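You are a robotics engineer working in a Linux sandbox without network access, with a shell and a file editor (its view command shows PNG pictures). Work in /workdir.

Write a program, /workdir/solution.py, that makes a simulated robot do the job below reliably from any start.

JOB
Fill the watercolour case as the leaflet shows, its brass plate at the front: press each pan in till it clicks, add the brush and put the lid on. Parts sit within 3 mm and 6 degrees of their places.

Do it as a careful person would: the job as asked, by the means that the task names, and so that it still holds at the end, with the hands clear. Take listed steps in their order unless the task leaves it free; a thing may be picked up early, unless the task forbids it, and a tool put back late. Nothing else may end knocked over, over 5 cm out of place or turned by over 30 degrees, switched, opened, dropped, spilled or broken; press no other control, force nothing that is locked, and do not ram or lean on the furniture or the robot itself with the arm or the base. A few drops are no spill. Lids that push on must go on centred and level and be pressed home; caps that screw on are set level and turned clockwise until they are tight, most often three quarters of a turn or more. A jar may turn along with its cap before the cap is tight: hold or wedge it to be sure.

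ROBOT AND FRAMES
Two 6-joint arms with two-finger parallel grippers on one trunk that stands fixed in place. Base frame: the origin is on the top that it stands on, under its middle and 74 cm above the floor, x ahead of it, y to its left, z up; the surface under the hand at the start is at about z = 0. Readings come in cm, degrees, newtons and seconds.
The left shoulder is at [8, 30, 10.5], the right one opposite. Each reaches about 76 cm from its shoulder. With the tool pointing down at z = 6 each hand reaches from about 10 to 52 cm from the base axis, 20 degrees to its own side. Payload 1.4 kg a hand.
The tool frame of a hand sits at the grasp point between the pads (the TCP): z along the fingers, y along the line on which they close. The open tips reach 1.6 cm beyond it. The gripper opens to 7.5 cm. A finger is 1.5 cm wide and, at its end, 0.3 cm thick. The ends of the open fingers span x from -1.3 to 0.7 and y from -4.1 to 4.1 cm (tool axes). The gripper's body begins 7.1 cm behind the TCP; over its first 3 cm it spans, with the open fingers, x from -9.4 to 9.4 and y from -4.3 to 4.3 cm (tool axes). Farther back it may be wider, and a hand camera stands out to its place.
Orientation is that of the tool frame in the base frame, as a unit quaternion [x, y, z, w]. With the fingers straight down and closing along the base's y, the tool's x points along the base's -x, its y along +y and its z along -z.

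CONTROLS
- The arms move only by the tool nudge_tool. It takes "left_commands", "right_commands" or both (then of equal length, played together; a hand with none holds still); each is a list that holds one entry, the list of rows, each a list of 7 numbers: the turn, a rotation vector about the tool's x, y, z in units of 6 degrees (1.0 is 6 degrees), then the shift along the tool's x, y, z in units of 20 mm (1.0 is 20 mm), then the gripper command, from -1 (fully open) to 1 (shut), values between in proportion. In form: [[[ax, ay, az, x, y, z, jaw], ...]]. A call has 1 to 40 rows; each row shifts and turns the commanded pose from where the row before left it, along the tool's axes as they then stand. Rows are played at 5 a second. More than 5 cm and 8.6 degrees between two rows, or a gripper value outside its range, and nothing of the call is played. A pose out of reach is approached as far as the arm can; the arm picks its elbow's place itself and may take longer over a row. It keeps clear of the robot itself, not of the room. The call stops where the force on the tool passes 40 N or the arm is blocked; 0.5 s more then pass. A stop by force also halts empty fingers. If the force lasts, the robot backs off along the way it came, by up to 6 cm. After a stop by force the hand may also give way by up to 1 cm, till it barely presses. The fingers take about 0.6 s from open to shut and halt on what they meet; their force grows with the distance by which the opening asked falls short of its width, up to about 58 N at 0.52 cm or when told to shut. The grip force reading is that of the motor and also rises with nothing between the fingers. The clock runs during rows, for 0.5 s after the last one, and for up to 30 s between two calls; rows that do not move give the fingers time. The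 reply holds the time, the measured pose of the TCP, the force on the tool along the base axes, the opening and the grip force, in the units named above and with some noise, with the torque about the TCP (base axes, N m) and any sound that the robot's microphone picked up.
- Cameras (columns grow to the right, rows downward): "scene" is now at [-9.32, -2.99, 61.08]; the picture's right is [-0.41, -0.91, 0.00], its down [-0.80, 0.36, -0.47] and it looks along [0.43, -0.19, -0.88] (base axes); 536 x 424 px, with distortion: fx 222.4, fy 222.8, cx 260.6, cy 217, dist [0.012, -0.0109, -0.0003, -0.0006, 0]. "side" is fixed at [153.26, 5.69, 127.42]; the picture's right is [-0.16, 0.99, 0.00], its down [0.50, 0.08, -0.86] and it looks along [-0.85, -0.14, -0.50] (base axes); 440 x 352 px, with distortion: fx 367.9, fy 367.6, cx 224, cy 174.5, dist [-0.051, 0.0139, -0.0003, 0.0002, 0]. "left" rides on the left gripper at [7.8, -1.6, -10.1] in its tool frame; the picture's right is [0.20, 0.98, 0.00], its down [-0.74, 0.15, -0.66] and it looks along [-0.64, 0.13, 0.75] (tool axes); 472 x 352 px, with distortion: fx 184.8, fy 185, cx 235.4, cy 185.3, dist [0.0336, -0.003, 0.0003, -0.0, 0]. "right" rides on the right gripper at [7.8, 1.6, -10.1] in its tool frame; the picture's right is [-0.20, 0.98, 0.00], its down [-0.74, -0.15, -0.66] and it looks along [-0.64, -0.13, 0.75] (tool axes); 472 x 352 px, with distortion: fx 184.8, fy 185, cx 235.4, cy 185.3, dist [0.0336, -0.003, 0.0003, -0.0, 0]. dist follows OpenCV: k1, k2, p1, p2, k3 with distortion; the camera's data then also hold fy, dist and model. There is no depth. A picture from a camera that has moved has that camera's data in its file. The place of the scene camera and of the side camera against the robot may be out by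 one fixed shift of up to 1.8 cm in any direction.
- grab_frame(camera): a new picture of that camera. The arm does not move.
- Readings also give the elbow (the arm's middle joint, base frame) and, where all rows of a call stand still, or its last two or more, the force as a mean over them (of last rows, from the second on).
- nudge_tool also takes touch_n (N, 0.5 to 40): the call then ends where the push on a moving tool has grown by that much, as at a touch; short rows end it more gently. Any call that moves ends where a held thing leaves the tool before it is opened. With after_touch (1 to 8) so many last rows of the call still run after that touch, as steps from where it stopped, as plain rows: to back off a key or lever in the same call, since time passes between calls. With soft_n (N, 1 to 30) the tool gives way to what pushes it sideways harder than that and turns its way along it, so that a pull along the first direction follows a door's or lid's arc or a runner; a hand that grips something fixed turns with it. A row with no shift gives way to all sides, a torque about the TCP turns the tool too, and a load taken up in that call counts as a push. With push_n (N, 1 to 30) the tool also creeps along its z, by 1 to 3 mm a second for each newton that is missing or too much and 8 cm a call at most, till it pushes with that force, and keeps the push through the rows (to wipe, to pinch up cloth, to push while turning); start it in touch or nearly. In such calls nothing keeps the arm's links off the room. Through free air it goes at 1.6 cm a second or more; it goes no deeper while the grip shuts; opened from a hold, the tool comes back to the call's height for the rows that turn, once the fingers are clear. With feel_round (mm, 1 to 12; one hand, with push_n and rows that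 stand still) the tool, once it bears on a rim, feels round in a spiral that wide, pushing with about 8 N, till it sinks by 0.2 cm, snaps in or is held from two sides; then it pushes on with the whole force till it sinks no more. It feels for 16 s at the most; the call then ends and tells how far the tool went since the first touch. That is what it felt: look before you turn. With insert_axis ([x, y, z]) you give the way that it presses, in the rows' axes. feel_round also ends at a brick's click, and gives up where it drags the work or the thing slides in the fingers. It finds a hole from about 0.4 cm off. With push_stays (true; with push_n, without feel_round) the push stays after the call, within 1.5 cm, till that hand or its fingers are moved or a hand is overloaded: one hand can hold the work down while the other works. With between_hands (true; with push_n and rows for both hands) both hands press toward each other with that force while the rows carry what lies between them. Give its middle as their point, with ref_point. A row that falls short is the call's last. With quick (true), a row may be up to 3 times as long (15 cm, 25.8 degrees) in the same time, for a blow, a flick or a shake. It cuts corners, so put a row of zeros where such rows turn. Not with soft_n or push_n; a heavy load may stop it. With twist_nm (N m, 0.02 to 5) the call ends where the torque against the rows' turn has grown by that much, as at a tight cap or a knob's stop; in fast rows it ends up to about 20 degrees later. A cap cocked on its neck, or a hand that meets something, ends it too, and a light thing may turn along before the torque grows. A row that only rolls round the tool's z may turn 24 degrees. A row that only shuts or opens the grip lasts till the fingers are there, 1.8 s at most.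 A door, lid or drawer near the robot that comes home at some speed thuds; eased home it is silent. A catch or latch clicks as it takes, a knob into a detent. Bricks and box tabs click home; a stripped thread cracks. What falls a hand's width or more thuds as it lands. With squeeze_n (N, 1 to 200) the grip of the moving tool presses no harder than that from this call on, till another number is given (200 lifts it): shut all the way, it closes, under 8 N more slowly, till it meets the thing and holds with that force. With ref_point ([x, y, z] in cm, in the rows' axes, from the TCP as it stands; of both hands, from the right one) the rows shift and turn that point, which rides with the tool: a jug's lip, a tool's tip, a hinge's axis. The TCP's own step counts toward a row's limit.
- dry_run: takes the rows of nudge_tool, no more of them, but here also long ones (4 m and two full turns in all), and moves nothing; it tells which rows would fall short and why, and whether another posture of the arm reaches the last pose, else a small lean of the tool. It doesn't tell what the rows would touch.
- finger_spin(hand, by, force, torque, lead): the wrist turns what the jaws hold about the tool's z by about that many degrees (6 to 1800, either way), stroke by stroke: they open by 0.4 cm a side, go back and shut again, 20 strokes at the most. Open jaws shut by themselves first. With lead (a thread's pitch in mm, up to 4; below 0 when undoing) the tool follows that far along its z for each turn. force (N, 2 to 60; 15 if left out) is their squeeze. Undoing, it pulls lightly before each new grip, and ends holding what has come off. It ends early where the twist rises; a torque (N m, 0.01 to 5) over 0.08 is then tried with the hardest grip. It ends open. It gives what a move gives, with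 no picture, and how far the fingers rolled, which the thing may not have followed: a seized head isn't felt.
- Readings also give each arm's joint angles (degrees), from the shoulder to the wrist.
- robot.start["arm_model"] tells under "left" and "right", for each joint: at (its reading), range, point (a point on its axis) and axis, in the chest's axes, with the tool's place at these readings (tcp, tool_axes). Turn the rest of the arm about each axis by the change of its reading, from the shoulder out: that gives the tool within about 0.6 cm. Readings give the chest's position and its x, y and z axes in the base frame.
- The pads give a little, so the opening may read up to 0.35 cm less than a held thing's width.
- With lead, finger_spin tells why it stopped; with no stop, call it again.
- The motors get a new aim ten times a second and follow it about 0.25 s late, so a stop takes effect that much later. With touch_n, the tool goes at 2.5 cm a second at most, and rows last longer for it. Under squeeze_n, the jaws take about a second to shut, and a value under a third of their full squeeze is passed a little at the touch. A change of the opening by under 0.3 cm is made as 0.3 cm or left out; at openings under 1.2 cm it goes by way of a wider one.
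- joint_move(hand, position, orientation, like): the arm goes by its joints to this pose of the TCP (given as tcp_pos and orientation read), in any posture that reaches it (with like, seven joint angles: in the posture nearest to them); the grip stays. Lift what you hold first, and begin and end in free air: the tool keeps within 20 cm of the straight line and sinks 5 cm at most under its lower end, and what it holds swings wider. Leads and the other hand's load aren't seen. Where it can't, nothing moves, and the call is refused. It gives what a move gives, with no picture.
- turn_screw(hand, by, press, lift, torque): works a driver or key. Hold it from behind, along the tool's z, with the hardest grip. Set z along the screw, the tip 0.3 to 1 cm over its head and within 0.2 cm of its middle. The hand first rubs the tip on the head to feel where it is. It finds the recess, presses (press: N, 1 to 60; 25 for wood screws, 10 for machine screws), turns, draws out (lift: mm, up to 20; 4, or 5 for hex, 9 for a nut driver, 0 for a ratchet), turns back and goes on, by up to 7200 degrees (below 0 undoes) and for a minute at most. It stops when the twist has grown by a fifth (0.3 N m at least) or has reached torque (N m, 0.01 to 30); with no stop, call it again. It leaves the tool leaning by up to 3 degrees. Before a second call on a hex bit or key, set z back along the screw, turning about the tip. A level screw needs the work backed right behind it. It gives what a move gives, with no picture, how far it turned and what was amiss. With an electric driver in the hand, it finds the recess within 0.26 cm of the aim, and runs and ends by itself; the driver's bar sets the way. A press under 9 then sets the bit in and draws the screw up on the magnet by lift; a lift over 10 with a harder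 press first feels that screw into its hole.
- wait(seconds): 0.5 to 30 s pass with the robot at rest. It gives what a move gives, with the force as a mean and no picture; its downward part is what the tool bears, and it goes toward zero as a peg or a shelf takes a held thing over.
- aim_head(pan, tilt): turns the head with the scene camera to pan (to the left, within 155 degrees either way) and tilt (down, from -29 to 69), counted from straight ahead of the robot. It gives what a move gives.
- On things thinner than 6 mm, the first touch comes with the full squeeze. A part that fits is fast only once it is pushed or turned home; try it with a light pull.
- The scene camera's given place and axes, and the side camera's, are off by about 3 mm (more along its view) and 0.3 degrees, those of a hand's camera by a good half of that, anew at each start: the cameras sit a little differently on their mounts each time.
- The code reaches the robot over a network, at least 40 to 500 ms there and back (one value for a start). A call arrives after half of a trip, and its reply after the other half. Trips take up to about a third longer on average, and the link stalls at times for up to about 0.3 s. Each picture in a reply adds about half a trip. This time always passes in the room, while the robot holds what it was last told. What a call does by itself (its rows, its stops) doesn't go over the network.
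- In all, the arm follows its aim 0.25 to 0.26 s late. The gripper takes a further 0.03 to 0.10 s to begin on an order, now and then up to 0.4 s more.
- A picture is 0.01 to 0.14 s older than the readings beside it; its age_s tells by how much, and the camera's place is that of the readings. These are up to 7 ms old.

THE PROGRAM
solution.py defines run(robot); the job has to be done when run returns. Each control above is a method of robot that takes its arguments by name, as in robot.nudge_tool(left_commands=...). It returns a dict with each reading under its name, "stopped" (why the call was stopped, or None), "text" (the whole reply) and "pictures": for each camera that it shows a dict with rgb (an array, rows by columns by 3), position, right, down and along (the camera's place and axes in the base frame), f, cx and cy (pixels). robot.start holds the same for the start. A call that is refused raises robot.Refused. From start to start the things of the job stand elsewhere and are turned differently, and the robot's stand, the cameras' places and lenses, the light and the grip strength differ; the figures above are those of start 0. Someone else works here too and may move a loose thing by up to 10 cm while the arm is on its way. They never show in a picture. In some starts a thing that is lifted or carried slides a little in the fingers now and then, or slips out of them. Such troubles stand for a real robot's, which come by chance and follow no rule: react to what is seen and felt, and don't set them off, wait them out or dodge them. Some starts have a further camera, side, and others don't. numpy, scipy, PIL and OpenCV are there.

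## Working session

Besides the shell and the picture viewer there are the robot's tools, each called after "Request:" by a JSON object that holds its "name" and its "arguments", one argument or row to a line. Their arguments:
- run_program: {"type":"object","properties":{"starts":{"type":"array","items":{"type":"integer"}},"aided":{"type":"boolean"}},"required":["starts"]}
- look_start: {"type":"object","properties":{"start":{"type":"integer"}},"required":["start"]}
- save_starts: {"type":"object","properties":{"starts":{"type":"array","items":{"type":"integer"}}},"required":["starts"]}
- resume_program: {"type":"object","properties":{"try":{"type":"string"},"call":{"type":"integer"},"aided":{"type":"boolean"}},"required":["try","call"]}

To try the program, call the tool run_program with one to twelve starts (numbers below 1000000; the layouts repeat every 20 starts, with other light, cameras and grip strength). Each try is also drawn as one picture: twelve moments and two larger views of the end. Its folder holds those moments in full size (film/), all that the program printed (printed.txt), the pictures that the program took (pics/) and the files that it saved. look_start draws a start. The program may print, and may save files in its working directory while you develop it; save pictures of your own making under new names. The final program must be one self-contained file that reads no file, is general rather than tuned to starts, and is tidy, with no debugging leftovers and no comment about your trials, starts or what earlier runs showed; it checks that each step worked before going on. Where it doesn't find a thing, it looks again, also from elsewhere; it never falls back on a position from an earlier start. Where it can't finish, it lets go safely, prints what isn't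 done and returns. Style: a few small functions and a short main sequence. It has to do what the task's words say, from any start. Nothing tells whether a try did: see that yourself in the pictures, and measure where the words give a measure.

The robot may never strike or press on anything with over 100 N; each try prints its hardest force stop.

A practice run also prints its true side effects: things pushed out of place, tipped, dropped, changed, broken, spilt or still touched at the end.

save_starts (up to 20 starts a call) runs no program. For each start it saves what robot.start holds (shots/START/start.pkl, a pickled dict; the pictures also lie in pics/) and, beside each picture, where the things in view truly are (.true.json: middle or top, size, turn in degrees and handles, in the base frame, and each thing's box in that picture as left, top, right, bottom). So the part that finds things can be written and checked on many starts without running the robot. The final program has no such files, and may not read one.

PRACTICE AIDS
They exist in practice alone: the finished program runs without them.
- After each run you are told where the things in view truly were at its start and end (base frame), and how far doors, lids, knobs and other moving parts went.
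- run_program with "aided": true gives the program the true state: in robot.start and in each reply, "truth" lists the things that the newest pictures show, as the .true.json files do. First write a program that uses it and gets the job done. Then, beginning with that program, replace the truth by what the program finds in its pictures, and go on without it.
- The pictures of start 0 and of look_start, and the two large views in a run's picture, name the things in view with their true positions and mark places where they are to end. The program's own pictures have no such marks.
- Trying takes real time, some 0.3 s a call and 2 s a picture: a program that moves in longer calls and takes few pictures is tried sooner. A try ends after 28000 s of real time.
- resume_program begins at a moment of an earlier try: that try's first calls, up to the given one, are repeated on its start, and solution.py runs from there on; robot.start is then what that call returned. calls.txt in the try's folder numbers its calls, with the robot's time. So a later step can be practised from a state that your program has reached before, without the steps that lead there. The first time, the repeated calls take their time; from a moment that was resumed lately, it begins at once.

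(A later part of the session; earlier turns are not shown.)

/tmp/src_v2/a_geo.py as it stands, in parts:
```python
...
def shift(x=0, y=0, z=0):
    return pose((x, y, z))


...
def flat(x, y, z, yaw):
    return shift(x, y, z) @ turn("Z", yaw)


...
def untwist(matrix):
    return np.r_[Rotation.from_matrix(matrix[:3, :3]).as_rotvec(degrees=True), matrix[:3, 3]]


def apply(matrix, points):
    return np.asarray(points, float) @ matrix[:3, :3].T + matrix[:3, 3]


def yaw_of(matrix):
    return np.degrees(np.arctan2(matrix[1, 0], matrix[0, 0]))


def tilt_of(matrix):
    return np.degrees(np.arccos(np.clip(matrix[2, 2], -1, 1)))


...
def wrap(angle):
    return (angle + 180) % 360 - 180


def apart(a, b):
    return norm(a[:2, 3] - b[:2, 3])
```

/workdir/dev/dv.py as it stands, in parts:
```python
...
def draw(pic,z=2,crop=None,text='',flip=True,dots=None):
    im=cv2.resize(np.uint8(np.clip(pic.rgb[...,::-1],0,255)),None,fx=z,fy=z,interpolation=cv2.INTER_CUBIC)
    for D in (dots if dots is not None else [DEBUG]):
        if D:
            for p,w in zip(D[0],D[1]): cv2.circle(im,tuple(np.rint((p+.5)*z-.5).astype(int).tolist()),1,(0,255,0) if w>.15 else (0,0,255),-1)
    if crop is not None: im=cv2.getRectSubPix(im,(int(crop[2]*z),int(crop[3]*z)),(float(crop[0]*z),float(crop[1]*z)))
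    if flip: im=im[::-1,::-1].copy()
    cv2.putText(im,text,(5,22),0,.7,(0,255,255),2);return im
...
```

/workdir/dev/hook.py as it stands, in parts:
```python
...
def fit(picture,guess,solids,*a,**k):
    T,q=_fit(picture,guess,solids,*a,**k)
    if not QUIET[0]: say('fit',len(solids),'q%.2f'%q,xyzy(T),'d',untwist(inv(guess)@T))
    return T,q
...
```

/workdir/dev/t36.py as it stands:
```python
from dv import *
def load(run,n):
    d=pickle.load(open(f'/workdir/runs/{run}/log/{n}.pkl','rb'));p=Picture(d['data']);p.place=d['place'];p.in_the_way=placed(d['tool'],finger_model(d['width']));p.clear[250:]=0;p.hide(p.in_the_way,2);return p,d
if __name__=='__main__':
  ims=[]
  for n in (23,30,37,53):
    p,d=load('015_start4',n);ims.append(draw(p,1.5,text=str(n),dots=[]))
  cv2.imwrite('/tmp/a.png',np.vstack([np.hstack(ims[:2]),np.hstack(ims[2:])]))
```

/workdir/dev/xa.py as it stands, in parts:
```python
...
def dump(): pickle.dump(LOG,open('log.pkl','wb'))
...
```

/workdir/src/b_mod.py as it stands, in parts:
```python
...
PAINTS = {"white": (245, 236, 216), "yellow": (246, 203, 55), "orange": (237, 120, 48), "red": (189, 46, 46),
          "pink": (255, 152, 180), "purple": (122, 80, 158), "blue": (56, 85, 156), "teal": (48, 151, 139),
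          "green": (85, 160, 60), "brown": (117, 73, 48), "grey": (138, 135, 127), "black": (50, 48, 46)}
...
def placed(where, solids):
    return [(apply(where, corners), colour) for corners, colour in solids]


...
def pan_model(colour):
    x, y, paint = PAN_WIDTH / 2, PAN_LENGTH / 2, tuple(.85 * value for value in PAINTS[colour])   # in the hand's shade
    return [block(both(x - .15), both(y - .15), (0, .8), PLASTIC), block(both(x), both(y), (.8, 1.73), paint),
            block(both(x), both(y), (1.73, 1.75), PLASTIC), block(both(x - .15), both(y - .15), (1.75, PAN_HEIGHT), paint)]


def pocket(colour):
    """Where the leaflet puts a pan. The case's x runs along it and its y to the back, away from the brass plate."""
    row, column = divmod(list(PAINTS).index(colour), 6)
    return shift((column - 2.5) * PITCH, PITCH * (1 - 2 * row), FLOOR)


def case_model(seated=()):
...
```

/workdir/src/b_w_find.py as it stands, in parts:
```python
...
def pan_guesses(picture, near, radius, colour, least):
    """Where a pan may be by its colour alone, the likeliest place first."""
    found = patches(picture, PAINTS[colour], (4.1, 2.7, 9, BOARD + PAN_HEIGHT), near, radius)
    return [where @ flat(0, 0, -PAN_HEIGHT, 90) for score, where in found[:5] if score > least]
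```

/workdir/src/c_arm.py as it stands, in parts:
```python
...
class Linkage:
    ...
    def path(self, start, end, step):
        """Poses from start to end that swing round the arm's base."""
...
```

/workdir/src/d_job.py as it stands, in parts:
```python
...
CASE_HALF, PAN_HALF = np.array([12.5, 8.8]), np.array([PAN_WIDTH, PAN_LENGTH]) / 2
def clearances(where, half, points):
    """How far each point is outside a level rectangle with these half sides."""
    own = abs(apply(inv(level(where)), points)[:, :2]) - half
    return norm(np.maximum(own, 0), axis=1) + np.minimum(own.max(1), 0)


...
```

```bash
cd /workdir && ls runs/020_start45 | head -30; grep -nE "INJECT|TROUBLE|truth|> add_|snap|pop" runs/020_start45/trace.txt | cut -c1-220 | head -120
```

```text
calls.txt
film
film.png
log
moves.pkl
pics
printed.txt
solution.py
state143.pkl
state15.pkl
state157.pkl
state200.pkl
state247.pkl
state272.pkl
state307.pkl
state346.pkl
state375.pkl
state432.pkl
state507.pkl
state52.pkl
state529.pkl
state562.pkl
state578.pkl
state604.pkl
state620.pkl
state671.pkl
state688.pkl
state712.pkl
state738.pkl
state767.pkl
23:# > add_pan 15 yellow
89:49 t82.9 right n4  p[32.13, -14.46, 3.52] F[-0.7, 0.2, 24.3] g4.28 ['heard: snap']
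93:  # truth fit_in yellow w ([32.2, -14.2, 2.2], -90.0, 1) rel (array([-5.7,  3.9,  2.2]), 0.0, 1)
98:# truth add_pan yellow w ([32.2, -14.2, 2.2], -90.0, 0) rel (array([-5.7,  3.9,  2.2]), 0.0, 0)
99:# > add_pan 52 white
146:76 t120.0 right n4  p[32.21, -10.84, 3.57] F[1.5, 2.1, 22.2] g4.28 ['heard: snap']
150:  # truth fit_in white w ([32.2, -10.4, 2.2], -91.0, 1) rel (array([-9.5,  3.9,  2.2]), -1.0, 1)
155:# truth add_pan white w ([32.2, -10.4, 2.2], -91.0, 0) rel (array([-9.5,  3.9,  2.2]), -1.0, 0)
156:# > add_pan 79 orange
188:  # truth bring_pan_near orange w ([20.6, 1.4, 1.9], -90.0, 0) rel (array([-21.3,  -7.7,   1.9]), 0.0, 0)
219:    # INJECT rim [0.   0.75]
236:  # truth fit_in orange w ([31.7, -18.0, 2.7], -91.0, 1) rel (array([-1.9,  3.4,  2.7]), -1.0, 1)
250:    # INJECT rim [0.   0.75]
269:  # truth fit_in orange w ([31.0, -17.9, 2.7], -91.0, 2) rel (array([-2. ,  2.7,  2.7]), -1.0, 2)
290:  # truth press_with_fingertips orange w ([31.2, -18.0, 2.5], -91.0, 9) rel (array([-1.9,  2.9,  2.5]), -1.0, 9)
291:  # TROUBLE add_pan the orange pan did not click
292:  # truth add_pan orange w ([31.2, -18.0, 2.5], -91.0, 9) rel (array([-1.9,  2.9,  2.5]), -1.0, 9)
294:# > add_pan 143 orange
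316:    # TROUBLE take_from_pocket the fingers did not close on it
317:  # TROUBLE add_pan the fingers did not close on it
318:  # truth add_pan orange w ([33.2, -21.4, 2.7], -132.0, 0) rel (array([1.5, 4.9, 2.7]), -42.0, 0)
323:# > add_pan 157 orange
354:  # truth bring_pan_near orange w ([20.9, 1.3, 1.9], 89.0, 0) rel (array([-21.2,  -7.4,   1.9]), 179.0, 0)
399:197 t296.8 right n4  p[32.09, -18.17, 3.36] F[1.0, 0.6, 25.0] g4.28 ['heard: snap']
403:  # truth fit_in orange w ([32.2, -18.0, 2.2], 90.0, 1) rel (array([-1.9,  3.9,  2.2]), -180.0, 1)
408:# truth add_pan orange w ([32.2, -18.0, 2.2], 90.0, 0) rel (array([-1.9,  3.9,  2.2]), -180.0, 0)
409:# > add_pan 200 purple
442:    # INJECT rim [0.   0.75]
459:  # truth fit_in purple w ([31.3, -29.4, 2.7], -90.0, 2) rel (array([9.5, 3. , 2.7]), 0.0, 2)
473:    # INJECT rim [0.   0.75]
490:  # truth fit_in purple w ([30.8, -29.4, 2.7], -90.0, 3) rel (array([9.5, 2.5, 2.7]), 0.0, 3)
511:  # truth press_with_fingertips purple w ([31.1, -29.4, 2.5], -91.0, 9) rel (array([9.5, 2.8, 2.5]), -1.0, 9)
512:  # TROUBLE add_pan the purple pan did not click
513:  # truth add_pan purple w ([31.1, -29.4, 2.5], -91.0, 9) rel (array([9.5, 2.8, 2.5]), -1.0, 9)
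515:# > add_pan 247 purple
557:269 t390.5 right n3  p[32.04, -29.22, 3.43] F[-1.8, 4.6, 19.3] g4.28 ['heard: snap']
561:  # truth fit_in purple w ([32.1, -29.4, 2.2], -90.0, 2) rel (array([9.5, 3.8, 2.2]), 0.0, 2)
566:# truth add_pan purple w ([32.1, -29.4, 2.2], -90.0, 0) rel (array([9.5, 3.8, 2.2]), 0.0, 0)
567:# > add_pan 272 pink
620:  # truth fit_in pink w ([32.1, -25.6, 2.3], -90.0, 3) rel (array([5.7, 3.8, 2.3]), 0.0, 3)
633:305 t438.0 right n3  p[32.09, -25.95, 4.53] F[-0.4, -0.1, 21.7] g2.18 ['heard: snap']
639:  # truth press_with_fingertips pink w ([32.1, -25.6, 2.2], -90.0, 0) rel (array([5.7, 3.8, 2.2]), 0.0, 0)
640:# truth add_pan pink w ([32.1, -25.6, 2.2], -90.0, 0) rel (array([5.7, 3.8, 2.2]), 0.0, 0)
641:# > add_pan 307 red
669:  # truth bring_pan_near red w ([29.0, 1.2, 1.9], -90.0, 0) rel (array([-21.1,   0.7,   1.9]), 0.0, 0)
710:343 t491.2 right n3  p[32.11, -22.04, 3.36] F[3.0, 3.8, 17.6] g4.28 ['heard: snap']
714:  # truth fit_in red w ([32.2, -21.8, 2.2], -90.0, 1) rel (array([1.9, 3.9, 2.2]), 0.0, 1)
719:# truth add_pan red w ([32.2, -21.8, 2.2], -90.0, 0) rel (array([1.9, 3.9, 2.2]), 0.0, 0)
720:# > add_pan 346 green
771:372 t530.7 right n3  p[24.48, -18.24, 3.36] F[-0.2, -5.9, 22.9] g4.28 ['heard: snap']
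775:  # truth fit_in green w ([24.6, -17.9, 2.2], -91.0, 1) rel (array([-2. , -3.7,  2.2]), -1.0, 1)
780:# truth add_pan green w ([24.6, -18.0, 2.2], -91.0, 0) rel (array([-1.9, -3.7,  2.2]), -1.0, 0)
781:# > add_pan 375 blue
813:  # truth bring_pan_near blue w ([29.3, 1.0, 1.9], -89.0, 0) rel (array([-20.9,   1. ,   1.9]), 1.0, 0)
862:  # truth fit_in blue w ([24.7, -10.0, 2.7], -90.0, 1) rel (array([-9.9, -3.6,  2.7]), 0.0, 1)
890:429 t603.0 right n3  p[24.62, -10.52, 3.69] F[-2.3, -2.7, 18.1] g4.28 ['heard: snap']
894:  # truth fit_in blue w ([24.7, -10.3, 2.2], -91.0, 1) rel (array([-9.6, -3.6,  2.2]), -1.0, 1)
899:# truth add_pan blue w ([24.7, -10.4, 2.2], -91.0, 0) rel (array([-9.5, -3.6,  2.2]), -1.0, 0)
900:# > add_pan 432 teal
928:  # truth bring_pan_near teal w ([29.1, 0.9, 1.9], -90.0, 0) rel (array([-20.8,   0.8,   1.9]), 0.0, 0)
959:    # INJECT rim [0.75 0.  ]
984:  # truth fit_in teal w ([24.4, -13.0, 4.0], -90.0, 1) rel (array([-6.9, -3.9,  4. ]), 0.0, 1)
998:    # INJECT rim [0.75 0.  ]
1013:487 t679.1 right n4  p[24.66, -13.03, 4.28] F[-0.9, -5.3, 10.5] g4.28 ['heard: pop']
1033:  # truth fit_in teal w ([25.2, -13.2, 3.0], -91.0, 16) rel (array([-6.54, -3.21,  3.  ]), 0.0, 16)
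1056:  # truth press_with_fingertips teal w ([25.2, -13.3, 2.7], -95.0, 0) rel (array([-6.44, -3.21,  2.7 ]), -4.0, 0)
1057:  # TROUBLE add_pan the teal pan did not click
1058:  # truth add_pan teal w ([25.2, -13.3, 2.7], -95.0, 0) rel (array([-6.44, -3.21,  2.7 ]), -4.0, 0)
1060:# > add_pan 507 teal
1096:526 t730.4 right n3  p[24.5, -14.82, 3.83] F[-2.1, -1.6, 17.7] g4.28 ['heard: snap']
1100:  # truth fit_in teal w ([24.6, -14.1, 2.2], -90.0, 1) rel (array([-5.63, -3.8 ,  2.2 ]), 1.0, 1)
1105:# truth add_pan teal w ([24.7, -14.1, 2.2], -91.0, 0) rel (array([-5.64, -3.7 ,  2.2 ]), 0.0, 0)
1106:# > add_pan 529 black
1155:  # truth fit_in black w ([24.5, -29.3, 2.3], -91.0, 3) rel (array([ 9.56, -3.63,  2.3 ]), 0.0, 3)
1168:560 t776.2 right n3  p[24.37, -29.33, 4.37] F[-0.7, -1.8, 24.7] g2.21 ['heard: snap']
1174:  # truth press_with_fingertips black w ([24.5, -29.3, 2.2], -91.0, 0) rel (array([ 9.56, -3.63,  2.2 ]), 0.0, 0)
1175:# truth add_pan black w ([24.5, -29.3, 2.2], -91.0, 0) rel (array([ 9.56, -3.63,  2.2 ]), 0.0, 0)
1176:# > add_pan 562 grey
1201:    # INJECT drop grey w [30.88 3.26 7.89 | 179.3 t174.5] ([31.2, 3.3, 1.9], -90.0, 0) rel (array([-23.15,   2.5 ,   1.9 ]), 1.0, 0)
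1202:    # TROUBLE bring_pan_near injected drop
1203:    # truth bring_pan_near grey w ([31.2, 3.3, 1.9], -90.0, 0) rel (array([-23.15,   2.5 ,   1.9 ]), 1.0, 0)
1204:  # TROUBLE add_pan injected drop
1205:  # truth add_pan grey w ([31.2, 3.3, 1.9], -90.0, 0) rel (array([-23.15,   2.5 ,   1.9 ]), 1.0, 0)
1208:# > add_pan 578 grey
1252:601 t830.0 right n3  p[24.37, -25.56, 3.61] F[-2.4, 2.0, 23.1] g4.28 ['heard: snap']
1256:  # truth fit_in grey w ([24.5, -25.5, 2.2], -90.0, 2) rel (array([ 5.77, -3.7 ,  2.2 ]), 1.0, 2)
1261:# truth add_pan grey w ([24.5, -25.5, 2.2], -90.0, 0) rel (array([ 5.77, -3.7 ,  2.2 ]), 1.0, 0)
1262:# > add_pan 604 brown
1287:    # INJECT drop brown w [30.47 16.22 7.58 | 177.8 t174.8] ([30.5, 16.3, 1.9], -93.0, 0) rel (array([-36.13,   1.57,   1.9 ]), -2.0, 0)
1288:    # TROUBLE bring_pan_near injected drop
1289:    # truth bring_pan_near brown w ([30.5, 16.3, 1.9], -93.0, 0) rel (array([-36.13,   1.57,   1.9 ]), -2.0, 0)
1290:  # TROUBLE add_pan injected drop
1291:  # truth add_pan brown w ([30.5, 16.3, 1.9], -93.0, 0) rel (array([-36.13,   1.57,   1.9 ]), -2.0, 0)
1294:# > add_pan 620 brown
1326:  # truth bring_pan_near brown w ([29.7, 0.4, 1.9], -90.0, 0) rel (array([-20.22,   1.05,   1.9 ]), 1.0, 0)
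1375:  # truth fit_in brown w ([24.6, -21.7, 2.3], -90.0, 3) rel (array([ 1.96, -3.67,  2.3 ]), 1.0, 3)
1388:669 t923.3 right n3  p[24.27, -22.22, 4.4] F[-1.9, -0.3, 26.2] g2.21 ['heard: snap']
1394:  # truth press_with_fingertips brown w ([24.6, -21.7, 2.2], -91.0, 0) rel (array([ 1.96, -3.67,  2.2 ]), 0.0, 0)
1395:# truth add_pan brown w ([24.6, -21.7, 2.2], -91.0, 0) rel (array([ 1.96, -3.67,  2.2 ]), 0.0, 0)
1396:# > add_brush 671
1420:  # INJECT drop brush [33.34 -48.85 7.78 | 154.2 t179.2] ([40.1, -37.4, 0.6], 60.0, 90) rel (array([17.39, 12.11,  0.6 ]), 151.0, 90)
1421:  # TROUBLE add_brush injected drop
1422:  # truth add_brush brush ([40.1, -37.4, 0.6], 60.0, 90) rel (array([17.39, 12.11,  0.6 ]), 151.0, 90)
1425:# > add_brush 688
1471:  # truth brush_offset brush ([28.4, -19.9, 2.7], 0.0, 90) rel (array([0.1, 0.1, 2.7]), 91.0, 90)
1473:# truth add_brush brush ([28.4, -19.9, 2.7], 0.0, 90) rel (array([0.1, 0.1, 2.7]), 91.0, 90)
1474:# > add_lid 712
1516:  # truth fit_in lid ([28.4, -19.9, 5.5], 89.0, 2) rel (array([0.1, 0.1, 5.5]), -180.0, 2)
1529:  # TROUBLE add_lid the lid is not home
1530:  # truth add_lid lid ([28.4, -19.9, 5.5], 89.0, 2) rel (array([0.1, 0.1, 5.5]), -180.0, 2)
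1532:# > add_lid 738
1579:  # truth fit_in lid ([28.4, -19.5, 5.5], 90.0, 2) rel (array([-0.3 ,  0.09,  5.5 ]), -179.0, 2)
1592:  # TROUBLE add_lid the lid is not home
1593:  # truth add_lid lid ([28.4, -19.5, 5.5], 90.0, 2) rel (array([-0.3 ,  0.09,  5.5 ]), -179.0, 2)
1595:# > add_lid 767
1644:  # truth fit_in lid ([28.3, -19.2, 5.5], 90.0, 2) rel (array([-0.6 , -0.01,  5.5 ]), -179.0, 2)
1657:  # TROUBLE add_lid the lid is not home
1658:  # truth add_lid lid ([28.3, -19.2, 5.5], 90.0, 2) rel (array([-0.6 , -0.01,  5.5 ]), -179.0, 2)
1660:# > add_lid 797
1707:  # truth fit_in lid ([28.3, -19.5, 5.5], 90.0, 2) rel (array([-0.3 , -0.01,  5.5 ]), -179.0, 2)
```

```bash
cd /workdir && grep -c "pop" runs/01[5-9]*/trace.txt runs/020*/trace.txt | grep -v ":0"; grep -h "heard" runs/01[5-9]*/trace.txt runs/020*/trace.txt | sed 's/.*heard/heard/' | sort | uniq -c; sed -n 940,1060p runs/020_start45/trace.txt | cut -c1-170
```

```text
runs/016_start10/trace.txt:1
runs/016_start12/trace.txt:1
runs/016_start16/trace.txt:1
runs/020_start45/trace.txt:1
      4 heard: pop']
    276 heard: snap']
    # miss [0.04 0.06 0.12]
    # look 455 right [29.58 1.33 4.99 | -89.4 t174.0] off [ 0.94  0.38 -0.53 -1.38  2.62  0.22]
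    # fit 4 q0.93 [29.56 1.31 0.80 | -89.1 t1.3] d [-0.2   1.31  0.15  0.02 -0.04  0.02]
456 t642.4 right n4  p[29.13, 0.5, 3.45] F[0.0, -0.1, 1.4] g5.78 
    # miss [ 0.14 -0.04 -0.06]
457 t644.0 right n1 {'squeeze_n': 50} p[29.11, 0.53, 3.41] F[-0.5, -0.3, 2.6] g4.28 
  # < take_pan [29.56 1.31 0.80 | -89.1 t0.0]
  # > fit_in 457 [-5.70 -3.80 1.20 | 0.0 t0.0]
458 t645.8 right n6  p[29.15, 0.42, 7.38] F[-1.0, -1.6, -1.8] g4.28 
    # miss [ 0.04 -0.12 -0.65]
459 t647.9 right n8  p[25.06, -14.63, 8.14] F[1.3, 3.0, 0.4] g4.28 
    # look 460 right [25.90 -14.35 8.16 | -91.2 t164.9] off [ 0.94  0.38 -0.53 -1.38  2.62  0.22]
    # fit 4 q0.95 [25.67 -13.97 5.65 | -90.9 t11.4] d [-0.07  2.03 -0.09  0.16  0.01  0.04]
    # fit 39 q0.77 [29.26 -19.89 -0.06 | -89.9 t0.1] d [-0.05  0.04  0.18 -0.03 -0.4  -0.06]
461 t649.5 right n4  p[24.6, -14.49, 6.5] F[0.1, 0.5, 0.7] g4.28 
    # miss [ 0.11 -0.14  0.22]
    # look 462 right [25.41 -14.15 6.53 | -91.3 t166.5] off [ 0.94  0.37 -0.58 -1.36  2.65  0.24]
    # fit 4 q0.96 [25.19 -13.90 4.11 | -91.1 t10.7] d [-0.    0.82 -0.01  0.03  0.    0.11]
    # fit 39 q0.77 [29.21 -19.76 -0.03 | -89.6 t0.1] d [ 0.02 -0.12  0.29 -0.13 -0.07  0.  ]
    # INJECT rim [0.75 0.  ]
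463 t650.9 right n3  p[24.21, -13.51, 6.06] F[-1.0, -2.3, -0.6] g4.28 
    # miss [-0.18 -0.05 -0.11]
464 t652.2 right n4  p[24.54, -13.4, 5.49] F[0.2, 1.3, 6.2] g4.28 
    # miss [0.15 0.07 0.53]
465 t653.4 right n3  p[24.45, -13.3, 5.48] F[0.6, -1.1, 9.0] g4.28 
    # miss [0.06 0.17 0.53]
466 t654.5 right n3  p[24.48, -13.39, 5.45] F[-0.5, 0.1, 11.5] g4.28 
    # miss [0.09 0.08 0.5 ]
467 t655.7 right n3  p[24.42, -13.31, 5.42] F[1.2, -0.6, 15.3] g4.28 
    # miss [0.03 0.16 0.47]
468 t656.9 right n3  p[24.47, -13.36, 5.4] F[-3.2, -2.2, 15.5] g4.28 
    # miss [0.08 0.11 0.45]
469 t658.0 right n3  p[24.49, -13.35, 5.41] F[-3.7, -1.3, 18.8] g4.28 
    # miss [0.1  0.12 0.45]
470 t659.2 right n3  p[24.34, -13.45, 5.09] F[-1.6, -1.0, 26.1] g4.28 
    # miss [-0.05  0.02  1.13]
471 t660.5 right n4  p[24.63, -13.56, 5.11] F[-5.4, -0.3, 25.5] g4.28 
    # miss [-0.71  0.82  1.37]
472 t661.9 right n4  p[24.41, -13.59, 4.89] F[-3.5, -2.4, 25.2] g4.28 
    # miss [-0.57  0.83  1.49]
473 t663.5 right n5  p[24.22, -13.39, 4.96] F[-3.6, -2.8, 29.0] g4.28 
    # miss [-0.38  0.68  2.07]
474 t664.2 right n1  p[24.33, -13.26, 5.33] F[-3.9, -2.1, 17.5] g4.28 
    # miss [0.11 0.13 0.38]
  # truth fit_in teal w ([24.4, -13.0, 4.0], -90.0, 1) rel (array([-6.9, -3.9,  4. ]), 0.0, 1)
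  # < fit_in False
  # > fit_in 474 [-5.70 -3.80 1.20 | 0.0 t0.0]
475 t665.8 right n5  p[24.1, -13.48, 6.35] F[-1.5, -2.3, -1.6] g4.28 
    # miss [-0.23 -0.23 -1.55]
476 t667.3 right n5  p[24.52, -13.45, 7.28] F[2.5, 1.7, 0.8] g4.28 
    # look 477 right [25.32 -12.98 7.49 | -88.1 t168.7] off [ 0.94  0.35 -0.6  -1.35  2.63  0.24]
    # fit 4 q0.68 [25.45 -13.70 5.94 | -87.4 t20.5] d [ 0.   12.86  0.04  0.03 -0.01  0.98]
    # fit 39 q0.74 [29.37 -19.83 0.04 | -90.1 t0.2] d [ 0.19  0.12 -0.44  0.09  0.14  0.06]
478 t668.9 right n4  p[24.58, -13.46, 4.62] F[-0.5, -2.8, -0.7] g4.28 
    # miss [-0.33 -0.21 -0.38]
    # look 479 right [25.36 -12.88 4.79 | -89.7 t174.7] off [ 0.94  0.38 -0.57 -1.31  2.59  0.23]
    # fit 4 q0.62 [25.48 -13.94 3.52 | -88.9 t9.5] d [ 0.01  0.45  0.03  0.01 -0.    0.09]
    # fit 39 q0.74 [29.19 -19.72 0.12 | -89.7 t0.2] d [-0.25 -0.16  0.33 -0.14 -0.13  0.11]
    # INJECT rim [0.75 0.  ]
480 t670.5 right n4  p[24.48, -13.26, 4.99] F[-1.2, -4.6, -0.9] g4.28 
    # miss [-0.29 -0.9  -0.04]
481 t671.6 right n3  p[24.46, -13.19, 5.0] F[-0.9, -5.4, -1.2] g4.28 
    # miss [-0.31 -0.83 -0.04]
482 t672.9 right n3  p[24.46, -13.15, 5.02] F[-1.0, -5.9, -1.9] g4.28 
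    # miss [-0.31 -0.79 -0.02]
483 t674.1 right n3  p[24.44, -13.1, 5.0] F[0.0, -6.2, -2.5] g4.28 
    # miss [-0.33 -0.74 -0.04]
484 t675.2 right n3  p[24.45, -13.07, 5.02] F[-0.1, -7.0, -1.1] g4.28 
    # miss [-0.32 -0.71 -0.02]
485 t676.4 right n3  p[24.47, -13.0, 5.06] F[-0.4, -5.8, -1.7] g4.28 
    # miss [-0.3  -0.64  0.03]
486 t677.8 right n4  p[24.55, -13.05, 4.65] F[-1.2, -6.3, 3.0] g4.28 
    # miss [-0.22 -0.68  0.81]
487 t679.1 right n4  p[24.66, -13.03, 4.28] F[-0.9, -5.3, 10.5] g4.28 ['heard: pop']
    # miss [-0.11 -0.66  0.45]
488 t680.3 right n3  p[24.66, -12.99, 4.26] F[-0.7, -6.5, 13.2] g4.28 
    # miss [-0.11 -0.62  0.43]
489 t681.4 right n3  p[24.63, -12.93, 4.26] F[-2.3, -7.5, 15.0] g4.28 
    # miss [-0.15 -0.56  0.43]
490 t682.6 right n3  p[24.7, -12.79, 4.26] F[-1.5, -7.7, 15.8] g4.28 
    # miss [-0.08 -0.42  0.44]
491 t683.7 right n3  p[24.72, -12.79, 4.24] F[-2.7, -7.4, 18.6] g4.28 
    # miss [-0.06 -0.42  0.42]
492 t684.9 right n3  p[24.69, -12.73, 4.2] F[-4.0, -11.1, 25.9] g4.28 
    # miss [-0.09 -0.36  1.38]
493 t686.2 right n4  p[24.58, -12.81, 4.19] F[-3.0, -9.6, 28.8] g4.28 
    # miss [0.74 0.52 1.67]
494 t687.6 right n4  p[24.8, -12.79, 4.09] F[-5.1, -10.6, 26.5] g4.28 
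    # miss [0.74 0.5  1.73]
495 t689.2 right n5  p[24.89, -12.69, 4.2] F[-4.5, -12.6, 22.6] g4.28 
    # miss [0.41 0.36 2.41]
496 t689.9 right n1  p[24.92, -12.75, 4.27] F[-1.6, -8.4, 9.2] g4.28 
    # miss [ 0.03 -0.06  0.07]
  # truth fit_in teal w ([25.2, -13.2, 3.0], -91.0, 16) rel (array([-6.54, -3.21,  3.  ]), 0.0, 16)
  # < fit_in False
497 t690.9 right n1  p[25.16, -12.67, 4.3] F[-1.4, -9.9, 8.7] g5.41 
498 t692.6 right n6  p[27.69, -7.3, 6.7] F[0.6, 0.4, -1.0] g5.41 
  # miss [ 2.45  5.38 -1.17]
  # > press_with_fingertips 498 teal
499 t694.0 right n4  p[27.97, -6.93, 7.84] F[0.0, -0.8, -1.8] g5.41 
    # miss [ 0.27  0.37 -0.01]
500 t695.8 right n6  p[24.62, -14.52, 6.97] F[-1.8, -0.7, 0.4] g5.41 
    # look 501 right [25.44 -14.13 7.05 | -90.0 t166.6] off [ 0.94  0.46 -0.57 -1.44  2.58  0.33]
    # fit 39 q0.63 [29.27 -19.70 -0.06 | -89.9 t0.1] d [ 0.01  0.15 -0.11  0.02  0.07 -0.14]
502 t697.3 right n4  p[24.65, -14.64, 5.75] F[-0.7, 0.7, 1.5] g2.21 
    # miss [0.06 0.01 0.02]
503 t698.3 right n2  p[24.51, -14.58, 5.18] F[-0.2, 0.1, 7.2] g2.18 
    # miss [-0.08  0.08  0.65]
504 t699.4 right n3  p[24.31, -14.94, 4.79] F[-3.9, -2.7, 23.9] g2.14 
    # miss [-0.27 -0.29  2.47]
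505 t700.8 right n4  p[24.18, -15.07, 4.55] F[-6.4, -3.9, 33.1] g2.14 
    # miss [-0.4  -0.42  3.43]
506 t701.5 right n1  p[24.33, -15.05, 5.04] F[-1.1, 0.4, 7.1] g2.18 
    # miss [0.15 0.02 0.5 ]
507 t703.1 right n5  p[24.37, -14.9, 7.87] F[0.6, -1.0, -1.7] g2.21 
    # miss [0.03 0.14 0.  ]
  # truth press_with_fingertips teal w ([25.2, -13.3, 2.7], -95.0, 0) rel (array([-6.44, -3.21,  2.7 ]), -4.0, 0)
  # TROUBLE add_pan the teal pan did not click
  # truth add_pan teal w ([25.2, -13.3, 2.7], -95.0, 0) rel (array([-6.44, -3.21,  2.7 ]), -4.0, 0)
# > let_go 507
# > add_pan 507 teal
```

```bash
cd /workdir && sed -n 1396,1474p runs/020_start45/trace.txt | cut -c1-170 | grep -v "miss\| right n"
```

```text
# > add_brush 671
  # find_case [29.23 -19.65 -0.07 | -91.1 t0.3]
  # > take_brush 673
    # look 675 right [28.34 -61.81 11.74 | 125.1 t175.8] off [ 0.96  0.53 -0.8  -1.42  2.13 -0.13]
    # find_brush [28.71 -62.17 2.42 | -3.9 t0.4]
    # look 677 right [25.83 -61.87 7.83 | 176.0 t179.9] off [ 0.96  0.53 -0.8  -1.42  2.13 -0.13]
    # fit 5 q0.85 [29.14 -62.00 2.54 | -4.1 t0.4] d [-0.    0.81 -0.21  0.41  0.19  0.11]
    # look 679 right [29.11 -62.07 5.48 | 175.6 t179.8] off [ 0.96  0.53 -0.8  -1.42  2.13 -0.13]
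    # fit 5 q0.80 [29.14 -62.01 2.54 | -4.2 t0.4] d [ 0.    0.01 -0.13  0.   -0.    0.  ]
  # INJECT drop brush [33.34 -48.85 7.78 | 154.2 t179.2] ([40.1, -37.4, 0.6], 60.0, 90) rel (array([17.39, 12.11,  0.6 ]), 151.0, 90)
  # TROUBLE add_brush injected drop
  # truth add_brush brush ([40.1, -37.4, 0.6], 60.0, 90) rel (array([17.39, 12.11,  0.6 ]), 151.0, 90)
# > let_go 687
# > add_brush 688
  # find_case [29.23 -19.64 -0.06 | -91.1 t0.3]
  # > take_brush 690
    # look 692 right [33.36 -48.61 11.77 | 145.5 t179.7] off [ 0.96  0.53 -0.8  -1.42  2.13 -0.13]
    # find_brush [40.16 -37.76 1.06 | -29.1 t0.2]
    # look 694 right [37.55 -36.10 6.94 | 151.0 t179.6] off [ 0.96  0.53 -0.8  -1.42  2.13 -0.13]
    # fit 5 q0.81 [41.15 -37.66 0.47 | -29.3 t0.1] d [ 0.   -0.24 -0.17  0.82  0.57 -0.58]
    # look 696 right [41.29 -37.68 3.40 | 150.7 t179.9] off [ 0.96  0.53 -0.8  -1.42  2.13 -0.13]
    # fit 5 q0.76 [41.05 -37.84 0.47 | -29.6 t0.1] d [ 0.   -0.07 -0.25  0.01 -0.21  0.  ]
  # look 703 right [29.15 -19.69 6.93 | 88.8 t179.6] off [ 0.96  0.53 -0.8  -1.42  2.13 -0.13]
  # fit 5 q0.80 [29.15 -19.70 5.92 | -91.2 t0.4] d [-0.    0.18 -0.04 -0.   -0.    0.  ]
  # fit 51 q0.85 [29.15 -19.80 -0.04 | -89.5 t0.5] d [-0.45 -0.17  1.63  0.16 -0.08 -0.04]
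  # look 705 right [29.24 -19.93 5.28 | 90.3 t179.3] off [ 0.96  0.47 -0.83 -1.52  2.12 -0.1 ]
  # fit 5 q0.83 [29.23 -19.94 4.27 | -89.7 t0.4] d [-0.    0.21  0.   -0.    0.    0.  ]
  # fit 51 q0.86 [29.31 -19.89 -0.02 | -89.8 t0.3] d [ 0.05 -0.06 -0.25  0.12  0.08 -0.03]
  # > brush_offset 710
    # look 712 right [27.54 -19.87 7.96 | -179.9 t179.4] off [ 0.96  0.44 -0.85 -1.58  2.09 -0.09]
    # fit 51 q0.72 [29.31 -19.67 -0.03 | -89.5 t0.2] d [-0.05  0.18  0.29 -0.2  -0.05 -0.02]
    # fit 5 q0.86 [29.30 -19.71 2.87 | -89.8 t0.8] d [ 0.   -0.82 -0.31  0.04 -0.02  0.25]
  # truth brush_offset brush ([28.4, -19.9, 2.7], 0.0, 90) rel (array([0.1, 0.1, 2.7]), 91.0, 90)
  # < brush_offset 0.035344745569549474
# truth add_brush brush ([28.4, -19.9, 2.7], 0.0, 90) rel (array([0.1, 0.1, 2.7]), 91.0, 90)
# > add_lid 712
```

```bash
cd /workdir && cat > dev/t70.py <<'EOF'
from t36 import *
import re,glob
# pictures in which a loose pan lies in the case
items=[]
for tr in sorted(glob.glob('/workdir/runs/0[12]*/trace.txt')):
    run=tr.split('/')[-2]
    if run<'016' or not os.path.isdir(f'/workdir/runs/{run}/log'): continue
    col=None
    for l in open(tr):
        m=re.match(r'# > add_pan \d+ (\w+)',l)
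        if m: col=m[1]
        if l.startswith('# > add_brush'): col=None
        m=re.search(r'# look (\d+) right',l)
        if m and col:
            d=pickle.load(open(f'/workdir/runs/{run}/log/{m[1]}.pkl','rb'))
            if d['held'] is not None: continue
            t=[v for k,v in d['truth'].items() if k.startswith(col+' w')];c=d['truth'].get('watercolour case')
            if not t or not c: continue
            r=apply(inv(flat(*c['centre'][:2],0,c['yaw'])),t[0]['centre'])
            if abs(r[0])<12.5 and abs(r[1])<8.8: items.append((run,int(m[1]),col,r,wrap(t[0]['yaw']-c['yaw']),t[0]['tilt']))
pickle.dump(items,open('/tmp/incase.pkl','wb'))
import collections
print(len(items),collections.Counter(i[2] for i in items))
EOF
cd dev && python t70.py; cd ..; for s in 43 46 49 58; do echo == $s; grep -E "INJECT drop|TROUBLE add" runs/020_start$s/trace.txt | cut -c1-200 | uniq -c; done
```

```text
163 Counter({'purple': 64, 'white': 33, 'pink': 32, 'yellow': 13, 'orange': 6, 'red': 4, 'black': 3, 'teal': 3, 'grey': 3, 'brown': 2})
== 43
      1     # INJECT drop yellow w [34.78 -6.73 8.01 | -95.7 t170.6] ([34.3, -4.5, 1.5], 88.0, 153) rel (array([-14.5 ,  -4.32,   1.5 ]), -173.0, 153)
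      1   # TROUBLE add_pan injected drop
      7   # TROUBLE add_pan the yellow pan was not found
== 46
      1     # INJECT drop yellow w [27.91 -3.52 7.86 | -89.3 t171.5] ([25.6, -3.7, 1.0], -84.0, 0) rel (array([-14.6,  -4.4,   1. ]), 6.0, 0)
      1   # TROUBLE add_pan injected drop
      1     # INJECT drop white w [33.34 -1.17 7.85 | -91.1 t170.2] ([30.6, -3.6, 1.0], -91.0, 0) rel (array([-14.7,   0.6,   1. ]), -1.0, 0)
      1   # TROUBLE add_pan injected drop
      8   # TROUBLE add_pan the pink pan did not click
== 49
      1     # INJECT drop pink w [34.98 -22.35 8.14 | -84.2 t174.9] ([34.3, -22.7, 2.7], -79.0, 0) rel (array([2.05, 5.54, 2.7 ]), 19.0, 0)
      1   # TROUBLE add_pan injected drop
      7   # TROUBLE add_pan the pink pan is out of reach
== 58
      1   # TROUBLE add_pan the yellow pan did not click
      1   # TROUBLE add_pan the fingers did not close on it
      1     # INJECT drop purple w [37.19 -9.26 8.41 | -83.7 t166.1] ([33.2, -14.1, 2.5], -2.0, 170) rel (array([4.98, 4.61, 2.5 ]), 78.0, 170)
      1   # TROUBLE add_pan injected drop
      7   # TROUBLE add_pan the purple pan was not found
```

```bash
cd /workdir && cat > dev/t71.py <<'EOF'
from t36 import *
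items=pickle.load(open('/tmp/incase.pkl','rb'))
def inc(case,T): return clearances(case,CASE_HALF,[T[:3,3]])[0]<0
def fp(p,case,seated,near,radius,colour,use):
    around=placed(case,case_model(seated)) if use else ()
    for k,guess in enumerate(pan_guesses(p,near,radius,colour,0)):
        T,q=fit(p,guess,pan_model(colour),(4,4,6,1,1,.8),1,around)
        if q>.4 and T[2,3]>(.7 if inc(case,T) else -.8) and all(norm((T-case@pocket(c))[:3,3])>1.5 for c in seated): return T,q,k
    return None,0,-1
last=None
for run,n,col,r,yaw,tilt in items:
    key=(run,col,tuple(r.round(1)))
    if key==last: continue
    last=key
    p,d=load(run,n)
    if apart(d['tool'],d['case']@shift(*r))>6: last=None;continue
    s=f'{run} {n} {col} {r} {yaw:.0f} t{tilt} z{d["tool"][2,3]:.0f}'
    for use in (0,1):
        T,q,k=fp(p,d['case'],d['seated'],d['tool'][:2,3],8,col,use)
        if T is None: s+=' | None'
        else:
            R=inv(d['case'])@T;s+=f' | q{q:.2f} k{k} {apply(R,[0,0,1])-r} {(yaw_of(R)-yaw+90)%180-90:.0f} t{tilt_of(R):.0f}'
    print(s)
EOF
cd dev && python t71.py
```

```text
018_start0 90 white [-9.51  3.81  2.3 ] 0 t0 z7 | q0.71 k0 [-0.01 -0.16  0.12] -1 t1 | q0.84 k0 [-0.2  -0.12 -0.06] 0 t1
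018_start10 166 purple [9.55 3.88 2.3 ] 0 t0 z7 | q0.78 k0 [-0.21  0.04 -0.31] -0 t1 | q0.98 k0 [-0.16  0.04 -0.25] -1 t2
018_start10 229 red [1.94 3.84 2.3 ] 0 t0 z7 | q0.86 k0 [-0.29  0.01 -0.2 ] 0 t3 | q0.75 k0 [-0.25  0.04 -0.26] -0 t1
018_start18 109 white [-9.55  3.79  2.3 ] 0 t0 z7 | q0.81 k0 [0.36 0.08 0.21] 1 t1 | q0.84 k0 [0.25 0.02 0.12] -2 t2
019_start43 82 white [-9.58  4.25  2.4 ] 0 t8 z7 | q0.52 k1 [ 2.37 -4.04 -0.28] -89 t2 | q0.91 k0 [ 0.28 -0.13  0.29] 1 t6
019_start44 377 black [ 9.52 -3.7   2.3 ] 0 t0 z7 | q0.75 k0 [-0.07 -0.09 -0.16] -0 t0 | q0.95 k0 [-0.09 -0.08 -0.19] -0 t1
019_start44 439 brown [ 1.91 -3.7   2.3 ] 0 t0 z7 | q0.76 k0 [-0.15 -0.13 -0.14] -1 t0 | q0.82 k0 [-0.19 -0.14 -0.09] 0 t3
019_start45 162 purple [9.43 3.87 2.3 ] 0 t0 z7 | q0.78 k0 [ 0.08 -0.06 -0.2 ] -0 t1 | q0.99 k0 [ 0.12 -0.07 -0.16] -0 t2
019_start45 207 pink [5.63 3.9  2.3 ] 0 t0 z7 | q0.86 k0 [ 0.2  -0.02 -0.03] -1 t2 | q0.90 k0 [ 0.23 -0.01 -0.01] -2 t2
019_start45 268 red [1.83 3.83 2.3 ] 0 t0 z7 | q0.86 k0 [-0.16 -0.01 -0.17] -0 t2 | q0.76 k0 [-0.09 -0.03 -0.09] -0 t2
019_start45 411 teal [-5.73 -3.8   2.3 ] 0 t0 z7 | q0.80 k0 [-0.2   0.03 -0.32] -1 t3 | q0.93 k0 [ 0.01  0.   -0.06] -1 t1
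019_start45 458 black [ 9.47 -3.74  2.3 ] 1 t0 z7 | q0.77 k0 [ 0.05 -0.1  -0.13] -0 t1 | q0.97 k0 [ 0.07 -0.11 -0.1 ] -0 t1
019_start45 522 grey [ 5.67 -3.7   2.3 ] 1 t0 z7 | q0.54 k2 [ 0.12 -0.09  0.01] 0 t2 | q0.44 k1 [ 0.24 -1.73  0.25] -1 t0
019_start47 164 purple [9.41 3.92 2.3 ] -179 t0 z7 | q0.79 k0 [ 0.09 -0.18 -0.32] -1 t1 | q0.96 k0 [ 0.17 -0.19 -0.24] -1 t2
019_start47 226 red [1.85 3.9  2.3 ] 1 t0 z7 | q0.94 k0 [ 0.03 -0.07 -0.3 ] -1 t2 | q0.78 k0 [ 0.09 -0.06 -0.25] -2 t2
019_start48 145 purple [9.5 3.9 2.3] 0 t0 z7 | q0.78 k0 [-0.03 -0.09 -0.34] -1 t2 | q0.98 k0 [ 0.07 -0.11 -0.21] -1 t1
019_start49 144 purple [9.54 3.97 2.3 ] 0 t0 z7 | q0.78 k0 [-0.11 -0.16 -0.23] -0 t1 | q1.00 k0 [-0.03 -0.17 -0.15] -0 t1
019_start49 231 red [1.97 3.91 2.3 ] 0 t0 z7 | q0.85 k0 [-0.27 -0.04 -0.18] 0 t2 | q0.82 k0 [-0.22 -0.03 -0.21] -0 t0
019_start51 95 white [-9.53  3.87  2.3 ] -1 t0 z7 | q0.84 k0 [ 0.02 -0.2   0.15] 2 t1 | q0.80 k0 [-0.14 -0.18  0.  ] 2 t0
019_start58 110 white [-9.01  3.86  2.4 ] 1 t13 z7 | None | None
020_start45 137 orange [-1.9  2.9  2.5] -1 t9 z7 | q0.94 k0 [-0.08 -0.12 -0.18] 0 t9 | q0.92 k0 [-0.   -0.1  -0.13] -0 t8
020_start45 161 orange [1.5 4.9 2.7] -42 t0 z11 | q0.94 k0 [ 0.07 -0.   -0.14] 2 t1 | q0.95 k0 [ 0.04  0.01 -0.11] 2 t1
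020_start45 241 purple [9.5 2.7 2.5] -2 t9 z7 | q0.76 k0 [-0.08  0.04 -0.26] 0 t8 | q0.99 k0 [ 0.04  0.05 -0.13] -0 t7
020_start45 251 purple [9.5 2.8 2.5] -1 t9 z7 | q0.82 k0 [-0.36  0.15 -0.23] 0 t8 | q0.90 k0 [-0.24  0.16 -0.1 ] 0 t7
020_start45 302 pink [5.7 3.8 2.3] 0 t0 z7 | q0.87 k0 [0.06 0.16 0.04] 0 t2 | q0.93 k0 [0.11 0.16 0.1 ] -0 t2
020_start45 501 teal [-6.34 -3.21  2.7 ] -4 t0 z7 | q0.91 k0 [-0.36  0.06 -0.43] -1 t3 | q0.94 k0 [-0.18  0.02 -0.26] -1 t2
020_start45 511 teal [-6.44 -3.21  2.7 ] -4 t0 z7 | q0.92 k0 [-0.25 -0.1  -0.34] 0 t3 | q0.94 k0 [-0.08 -0.14 -0.13] 0 t2
020_start45 557 black [ 9.56 -3.63  2.3 ] 1 t0 z7 | q0.77 k0 [-0.05 -0.12 -0.08] -1 t1 | q0.96 k0 [-0.04 -0.12 -0.07] -1 t1
020_start45 666 brown [ 1.96 -3.67  2.3 ] 1 t0 z7 | q0.71 k0 [ 0.05 -0.06 -0.08] -1 t2 | q0.84 k0 [ 0.03 -0.1   0.02] -1 t2
020_start46 218 pink [5.5 4.1 3. ] -84 t92 z7 | None | None
020_start46 233 pink [5.5 4.2 3. ] -86 t92 z7 | None | None
020_start46 253 pink [5.5 4.  3. ] -90 t92 z7 | None | None
020_start46 300 pink [5.5 3.9 3. ] -75 t90 z7 | None | None
020_start46 322 pink [5.5 4.  3. ] -76 t90 z7 | None | None
020_start46 342 pink [5.4 4.  3. ] -90 t92 z7 | None | None
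020_start46 357 pink [5.4 3.9 3. ] -79 t90 z6 | None | None
020_start46 389 pink [5.3 3.8 3. ] -82 t90 z7 | None | None
020_start46 404 pink [5.3 3.9 3. ] -84 t90 z7 | None | None
020_start46 424 pink [5.2 3.9 2.7] 131 t90 z7 | None | None
020_start46 460 pink [5.4 3.9 2.7] 131 t90 z7 | None | None
020_start46 470 pink [5.4 3.8 2.7] 131 t90 z7 | None | None
020_start46 502 pink [5.5 3.8 2.7] 131 t90 z7 | None | None
020_start49 153 pink [2.05 5.54 2.7 ] 19 t0 z12 | q0.91 k0 [ 0.15 -0.01 -0.  ] -0 t0 | q0.95 k0 [ 0.17 -0.16  0.39] -1 t1
020_start53 44 yellow [-5.8  3.7  2.4] 0 t7 z12 | q0.95 k0 [0.08 0.2  0.  ] 0 t6 | q0.95 k0 [ 0.07  0.18 -0.02] 1 t7
020_start53 69 yellow [-5.7  3.9  2.3] 0 t0 z7 | q0.92 k0 [ 0.02 -0.05 -0.1 ] -1 t1 | q0.94 k0 [-0.02 -0.03 -0.15] -1 t2
020_start53 114 white [-9.7  3.9  2.5] -1 t9 z7 | q0.59 k0 [ 0.2  -0.13  0.18] 1 t2 | q0.96 k0 [ 0.35 -0.15  0.34] 0 t0
020_start53 125 white [-9.7  4.   2.5] -1 t9 z7 | q0.61 k0 [-0.01 -0.05  0.14] 0 t2 | q0.94 k0 [-0.   -0.06  0.14] -1 t2
020_start53 156 white [-9.6  4.   2.4] -1 t8 z7 | q0.64 k0 [ 0.1  -0.09  0.25] -0 t3 | q0.92 k0 [ 0.23 -0.13  0.39] -2 t2
020_start53 188 white [-9.6  3.9  2.3] 0 t0 z7 | q0.74 k0 [ 0.15 -0.11  0.14] 0 t1 | q0.88 k0 [ 0.09 -0.03  0.09] 4 t3
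020_start53 257 purple [7.3 5.2 2.7] 0 t0 z12 | q0.91 k0 [ 0.19 -0.01 -0.66] 1 t2 | q0.96 k0 [ 0.17 -0.22 -0.07] 1 t0
020_start53 650 grey [ 5.7 -2.5  2.5] -1 t10 z7 | q0.46 k0 [ 0.12 -0.18  0.05] 2 t6 | q0.87 k0 [ 0.11 -0.16  0.03] 1 t7
020_start58 55 yellow [-4.27  4.23  2.7 ] 0 t0 z7 | q0.95 k0 [ 0.05 -0.11 -0.07] -0 t1 | q0.97 k0 [ 0.08 -0.13 -0.03] -0 t1
020_start58 66 yellow [-2.87  4.05  2.7 ] -2 t0 z7 | q0.94 k0 [-0.2   0.15  0.04] -0 t0 | q0.97 k0 [-0.17  0.12  0.09] 0 t1
020_start58 87 yellow [-2.82  4.15  2.7 ] -3 t0 z12 | q0.94 k0 [-0.07 -0.21 -0.08] 1 t0 | q0.99 k0 [-0.06 -0.3   0.04] 1 t2
020_start58 220 purple [4.98 4.61 2.5 ] 78 t170 z12 | None | None
```

```bash
cd /workdir && cat > dev/t72.py <<'EOF'
from t36 import *
import re,glob
ims=[]
for tr in sorted(glob.glob('/workdir/runs/0[12]*/trace.txt')):
    run=tr.split('/')[-2]
    if run<'018' : continue
    s=open(tr).read();i=s.find('> add_brush')
    if i<0: continue
    ns=[int(x) for x in re.findall(r'# look (\d+) right',s[i:s.find('> add_lid')])]
    n=ns[-1];p,d=load(run,n)
    case,q=fit(p,d['case'],case_model(d['seated']),(2,2,2,1,1,1),1.8)
    out=[]
    for c in PAINTS:
        T,q=fit(p,case@pocket(c),pan_model(c)[1:],(1,1,3,.4,.4,.1),.4,placed(case,case_model([k for k in PAINTS if k!=c])))
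        m=untwist(inv(case@pocket(c))@T);out.append('%.1f/%.2f'%(q,norm(m[3:])))
    print(run[2:],n,' '.join(out))
    if run in('020_start45','019_start44'): ims.append(draw(p,2,dots=[]))
cv2.imwrite('/tmp/a.png',np.hstack(ims))
EOF
cd dev && python t72.py
```

```text
8_start0 508 0.5/0.57 0.8/0.02 0.7/0.03 0.9/0.02 0.7/0.03 0.9/0.02 0.9/0.05 0.9/0.08 0.9/0.09 0.8/0.05 0.7/0.04 0.8/0.05
8_start1 487 0.4/0.09 0.8/0.02 0.7/0.01 0.9/0.01 0.7/0.05 0.9/0.02 0.9/0.05 0.9/0.07 0.9/0.09 0.7/0.05 0.7/0.04 0.7/0.03
8_start10 583 0.5/0.58 0.7/0.03 0.7/0.04 0.9/0.02 0.8/0.08 0.9/0.06 0.8/0.04 0.8/0.09 0.9/0.10 0.6/0.06 0.7/0.04 0.7/0.03
8_start12 455 0.4/0.03 0.8/0.03 0.7/0.03 0.9/0.02 0.7/0.03 0.9/0.02 0.9/0.05 0.9/0.08 0.9/0.09 0.8/0.06 0.7/0.05 0.7/0.04
8_start14 425 0.4/0.02 0.8/0.03 0.7/0.03 0.9/0.01 0.8/0.05 0.9/0.03 0.9/0.06 0.9/0.08 0.9/0.10 0.7/0.06 0.7/0.04 0.7/0.04
8_start2 570 0.4/0.03 0.8/0.02 0.7/0.02 0.9/0.02 0.7/0.02 0.9/0.03 0.9/0.05 0.9/0.07 0.9/0.09 0.8/0.05 0.7/0.05 0.7/0.03
9_start44 509 0.4/0.14 0.7/0.02 0.7/0.06 0.8/0.03 0.7/0.09 0.9/0.07 0.8/0.04 0.8/0.10 0.8/0.10 0.5/0.05 0.7/0.02 0.6/0.02
9_start45 641 0.6/0.58 0.8/0.02 0.7/0.04 0.8/0.01 0.7/0.04 0.9/0.04 0.9/0.04 0.9/0.09 0.9/0.11 0.7/0.07 0.8/0.05 0.7/0.03
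9_start46 445 0.6/0.58 0.8/0.03 0.7/0.04 0.8/0.01 0.7/0.06 0.8/0.05 0.9/0.04 0.8/0.08 0.8/0.10 0.7/0.05 0.8/0.02 0.7/0.03
9_start47 525 0.4/0.02 0.8/0.02 0.8/0.04 0.8/0.01 0.8/0.05 0.9/0.03 0.9/0.03 1.0/0.08 0.9/0.10 0.8/0.05 0.8/0.04 0.7/0.04
9_start48 469 0.5/0.56 0.8/0.02 0.7/0.03 0.9/0.01 0.8/0.07 0.9/0.04 0.9/0.05 0.9/0.09 0.9/0.11 0.7/0.06 0.7/0.04 0.7/0.04
9_start49 474 0.5/0.59 0.8/0.03 0.7/0.02 0.9/0.01 0.6/0.02 0.9/0.04 0.9/0.05 0.9/0.07 0.9/0.09 0.7/0.04 0.8/0.04 0.7/0.04
9_start50 501 0.6/0.58 0.8/0.02 0.7/0.04 0.8/0.02 0.7/0.07 0.9/0.06 0.9/0.04 0.8/0.10 0.9/0.11 0.7/0.05 0.8/0.03 0.7/0.03
9_start51 525 0.4/0.04 0.8/0.03 0.7/0.05 0.9/0.03 0.7/0.02 0.9/0.04 0.8/0.03 0.9/0.08 0.9/0.10 0.8/0.07 0.7/0.04 0.7/0.05
9_start53 443 0.6/0.57 0.8/0.01 0.7/0.03 0.8/0.01 0.8/0.05 0.9/0.02 0.9/0.05 0.9/0.08 0.9/0.10 0.7/0.04 0.7/0.04 0.7/0.03
9_start56 462 0.6/0.57 0.8/0.03 0.7/0.03 0.8/0.01 0.8/0.06 0.9/0.02 0.9/0.04 0.9/0.08 0.9/0.10 0.7/0.05 0.8/0.05 0.7/0.04
0_start45 712 0.6/0.56 0.7/0.02 0.7/0.03 0.8/0.01 0.7/0.04 0.9/0.05 0.0/0.09 0.9/0.07 0.9/0.11 0.8/0.08 0.7/0.05 0.7/0.04
0_start53 728 0.4/0.01 0.8/0.02 0.8/0.03 0.8/0.01 0.8/0.04 0.9/0.02 0.9/0.04 0.9/0.09 0.9/0.09 0.8/0.04 0.7/0.04 0.7/0.03
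```

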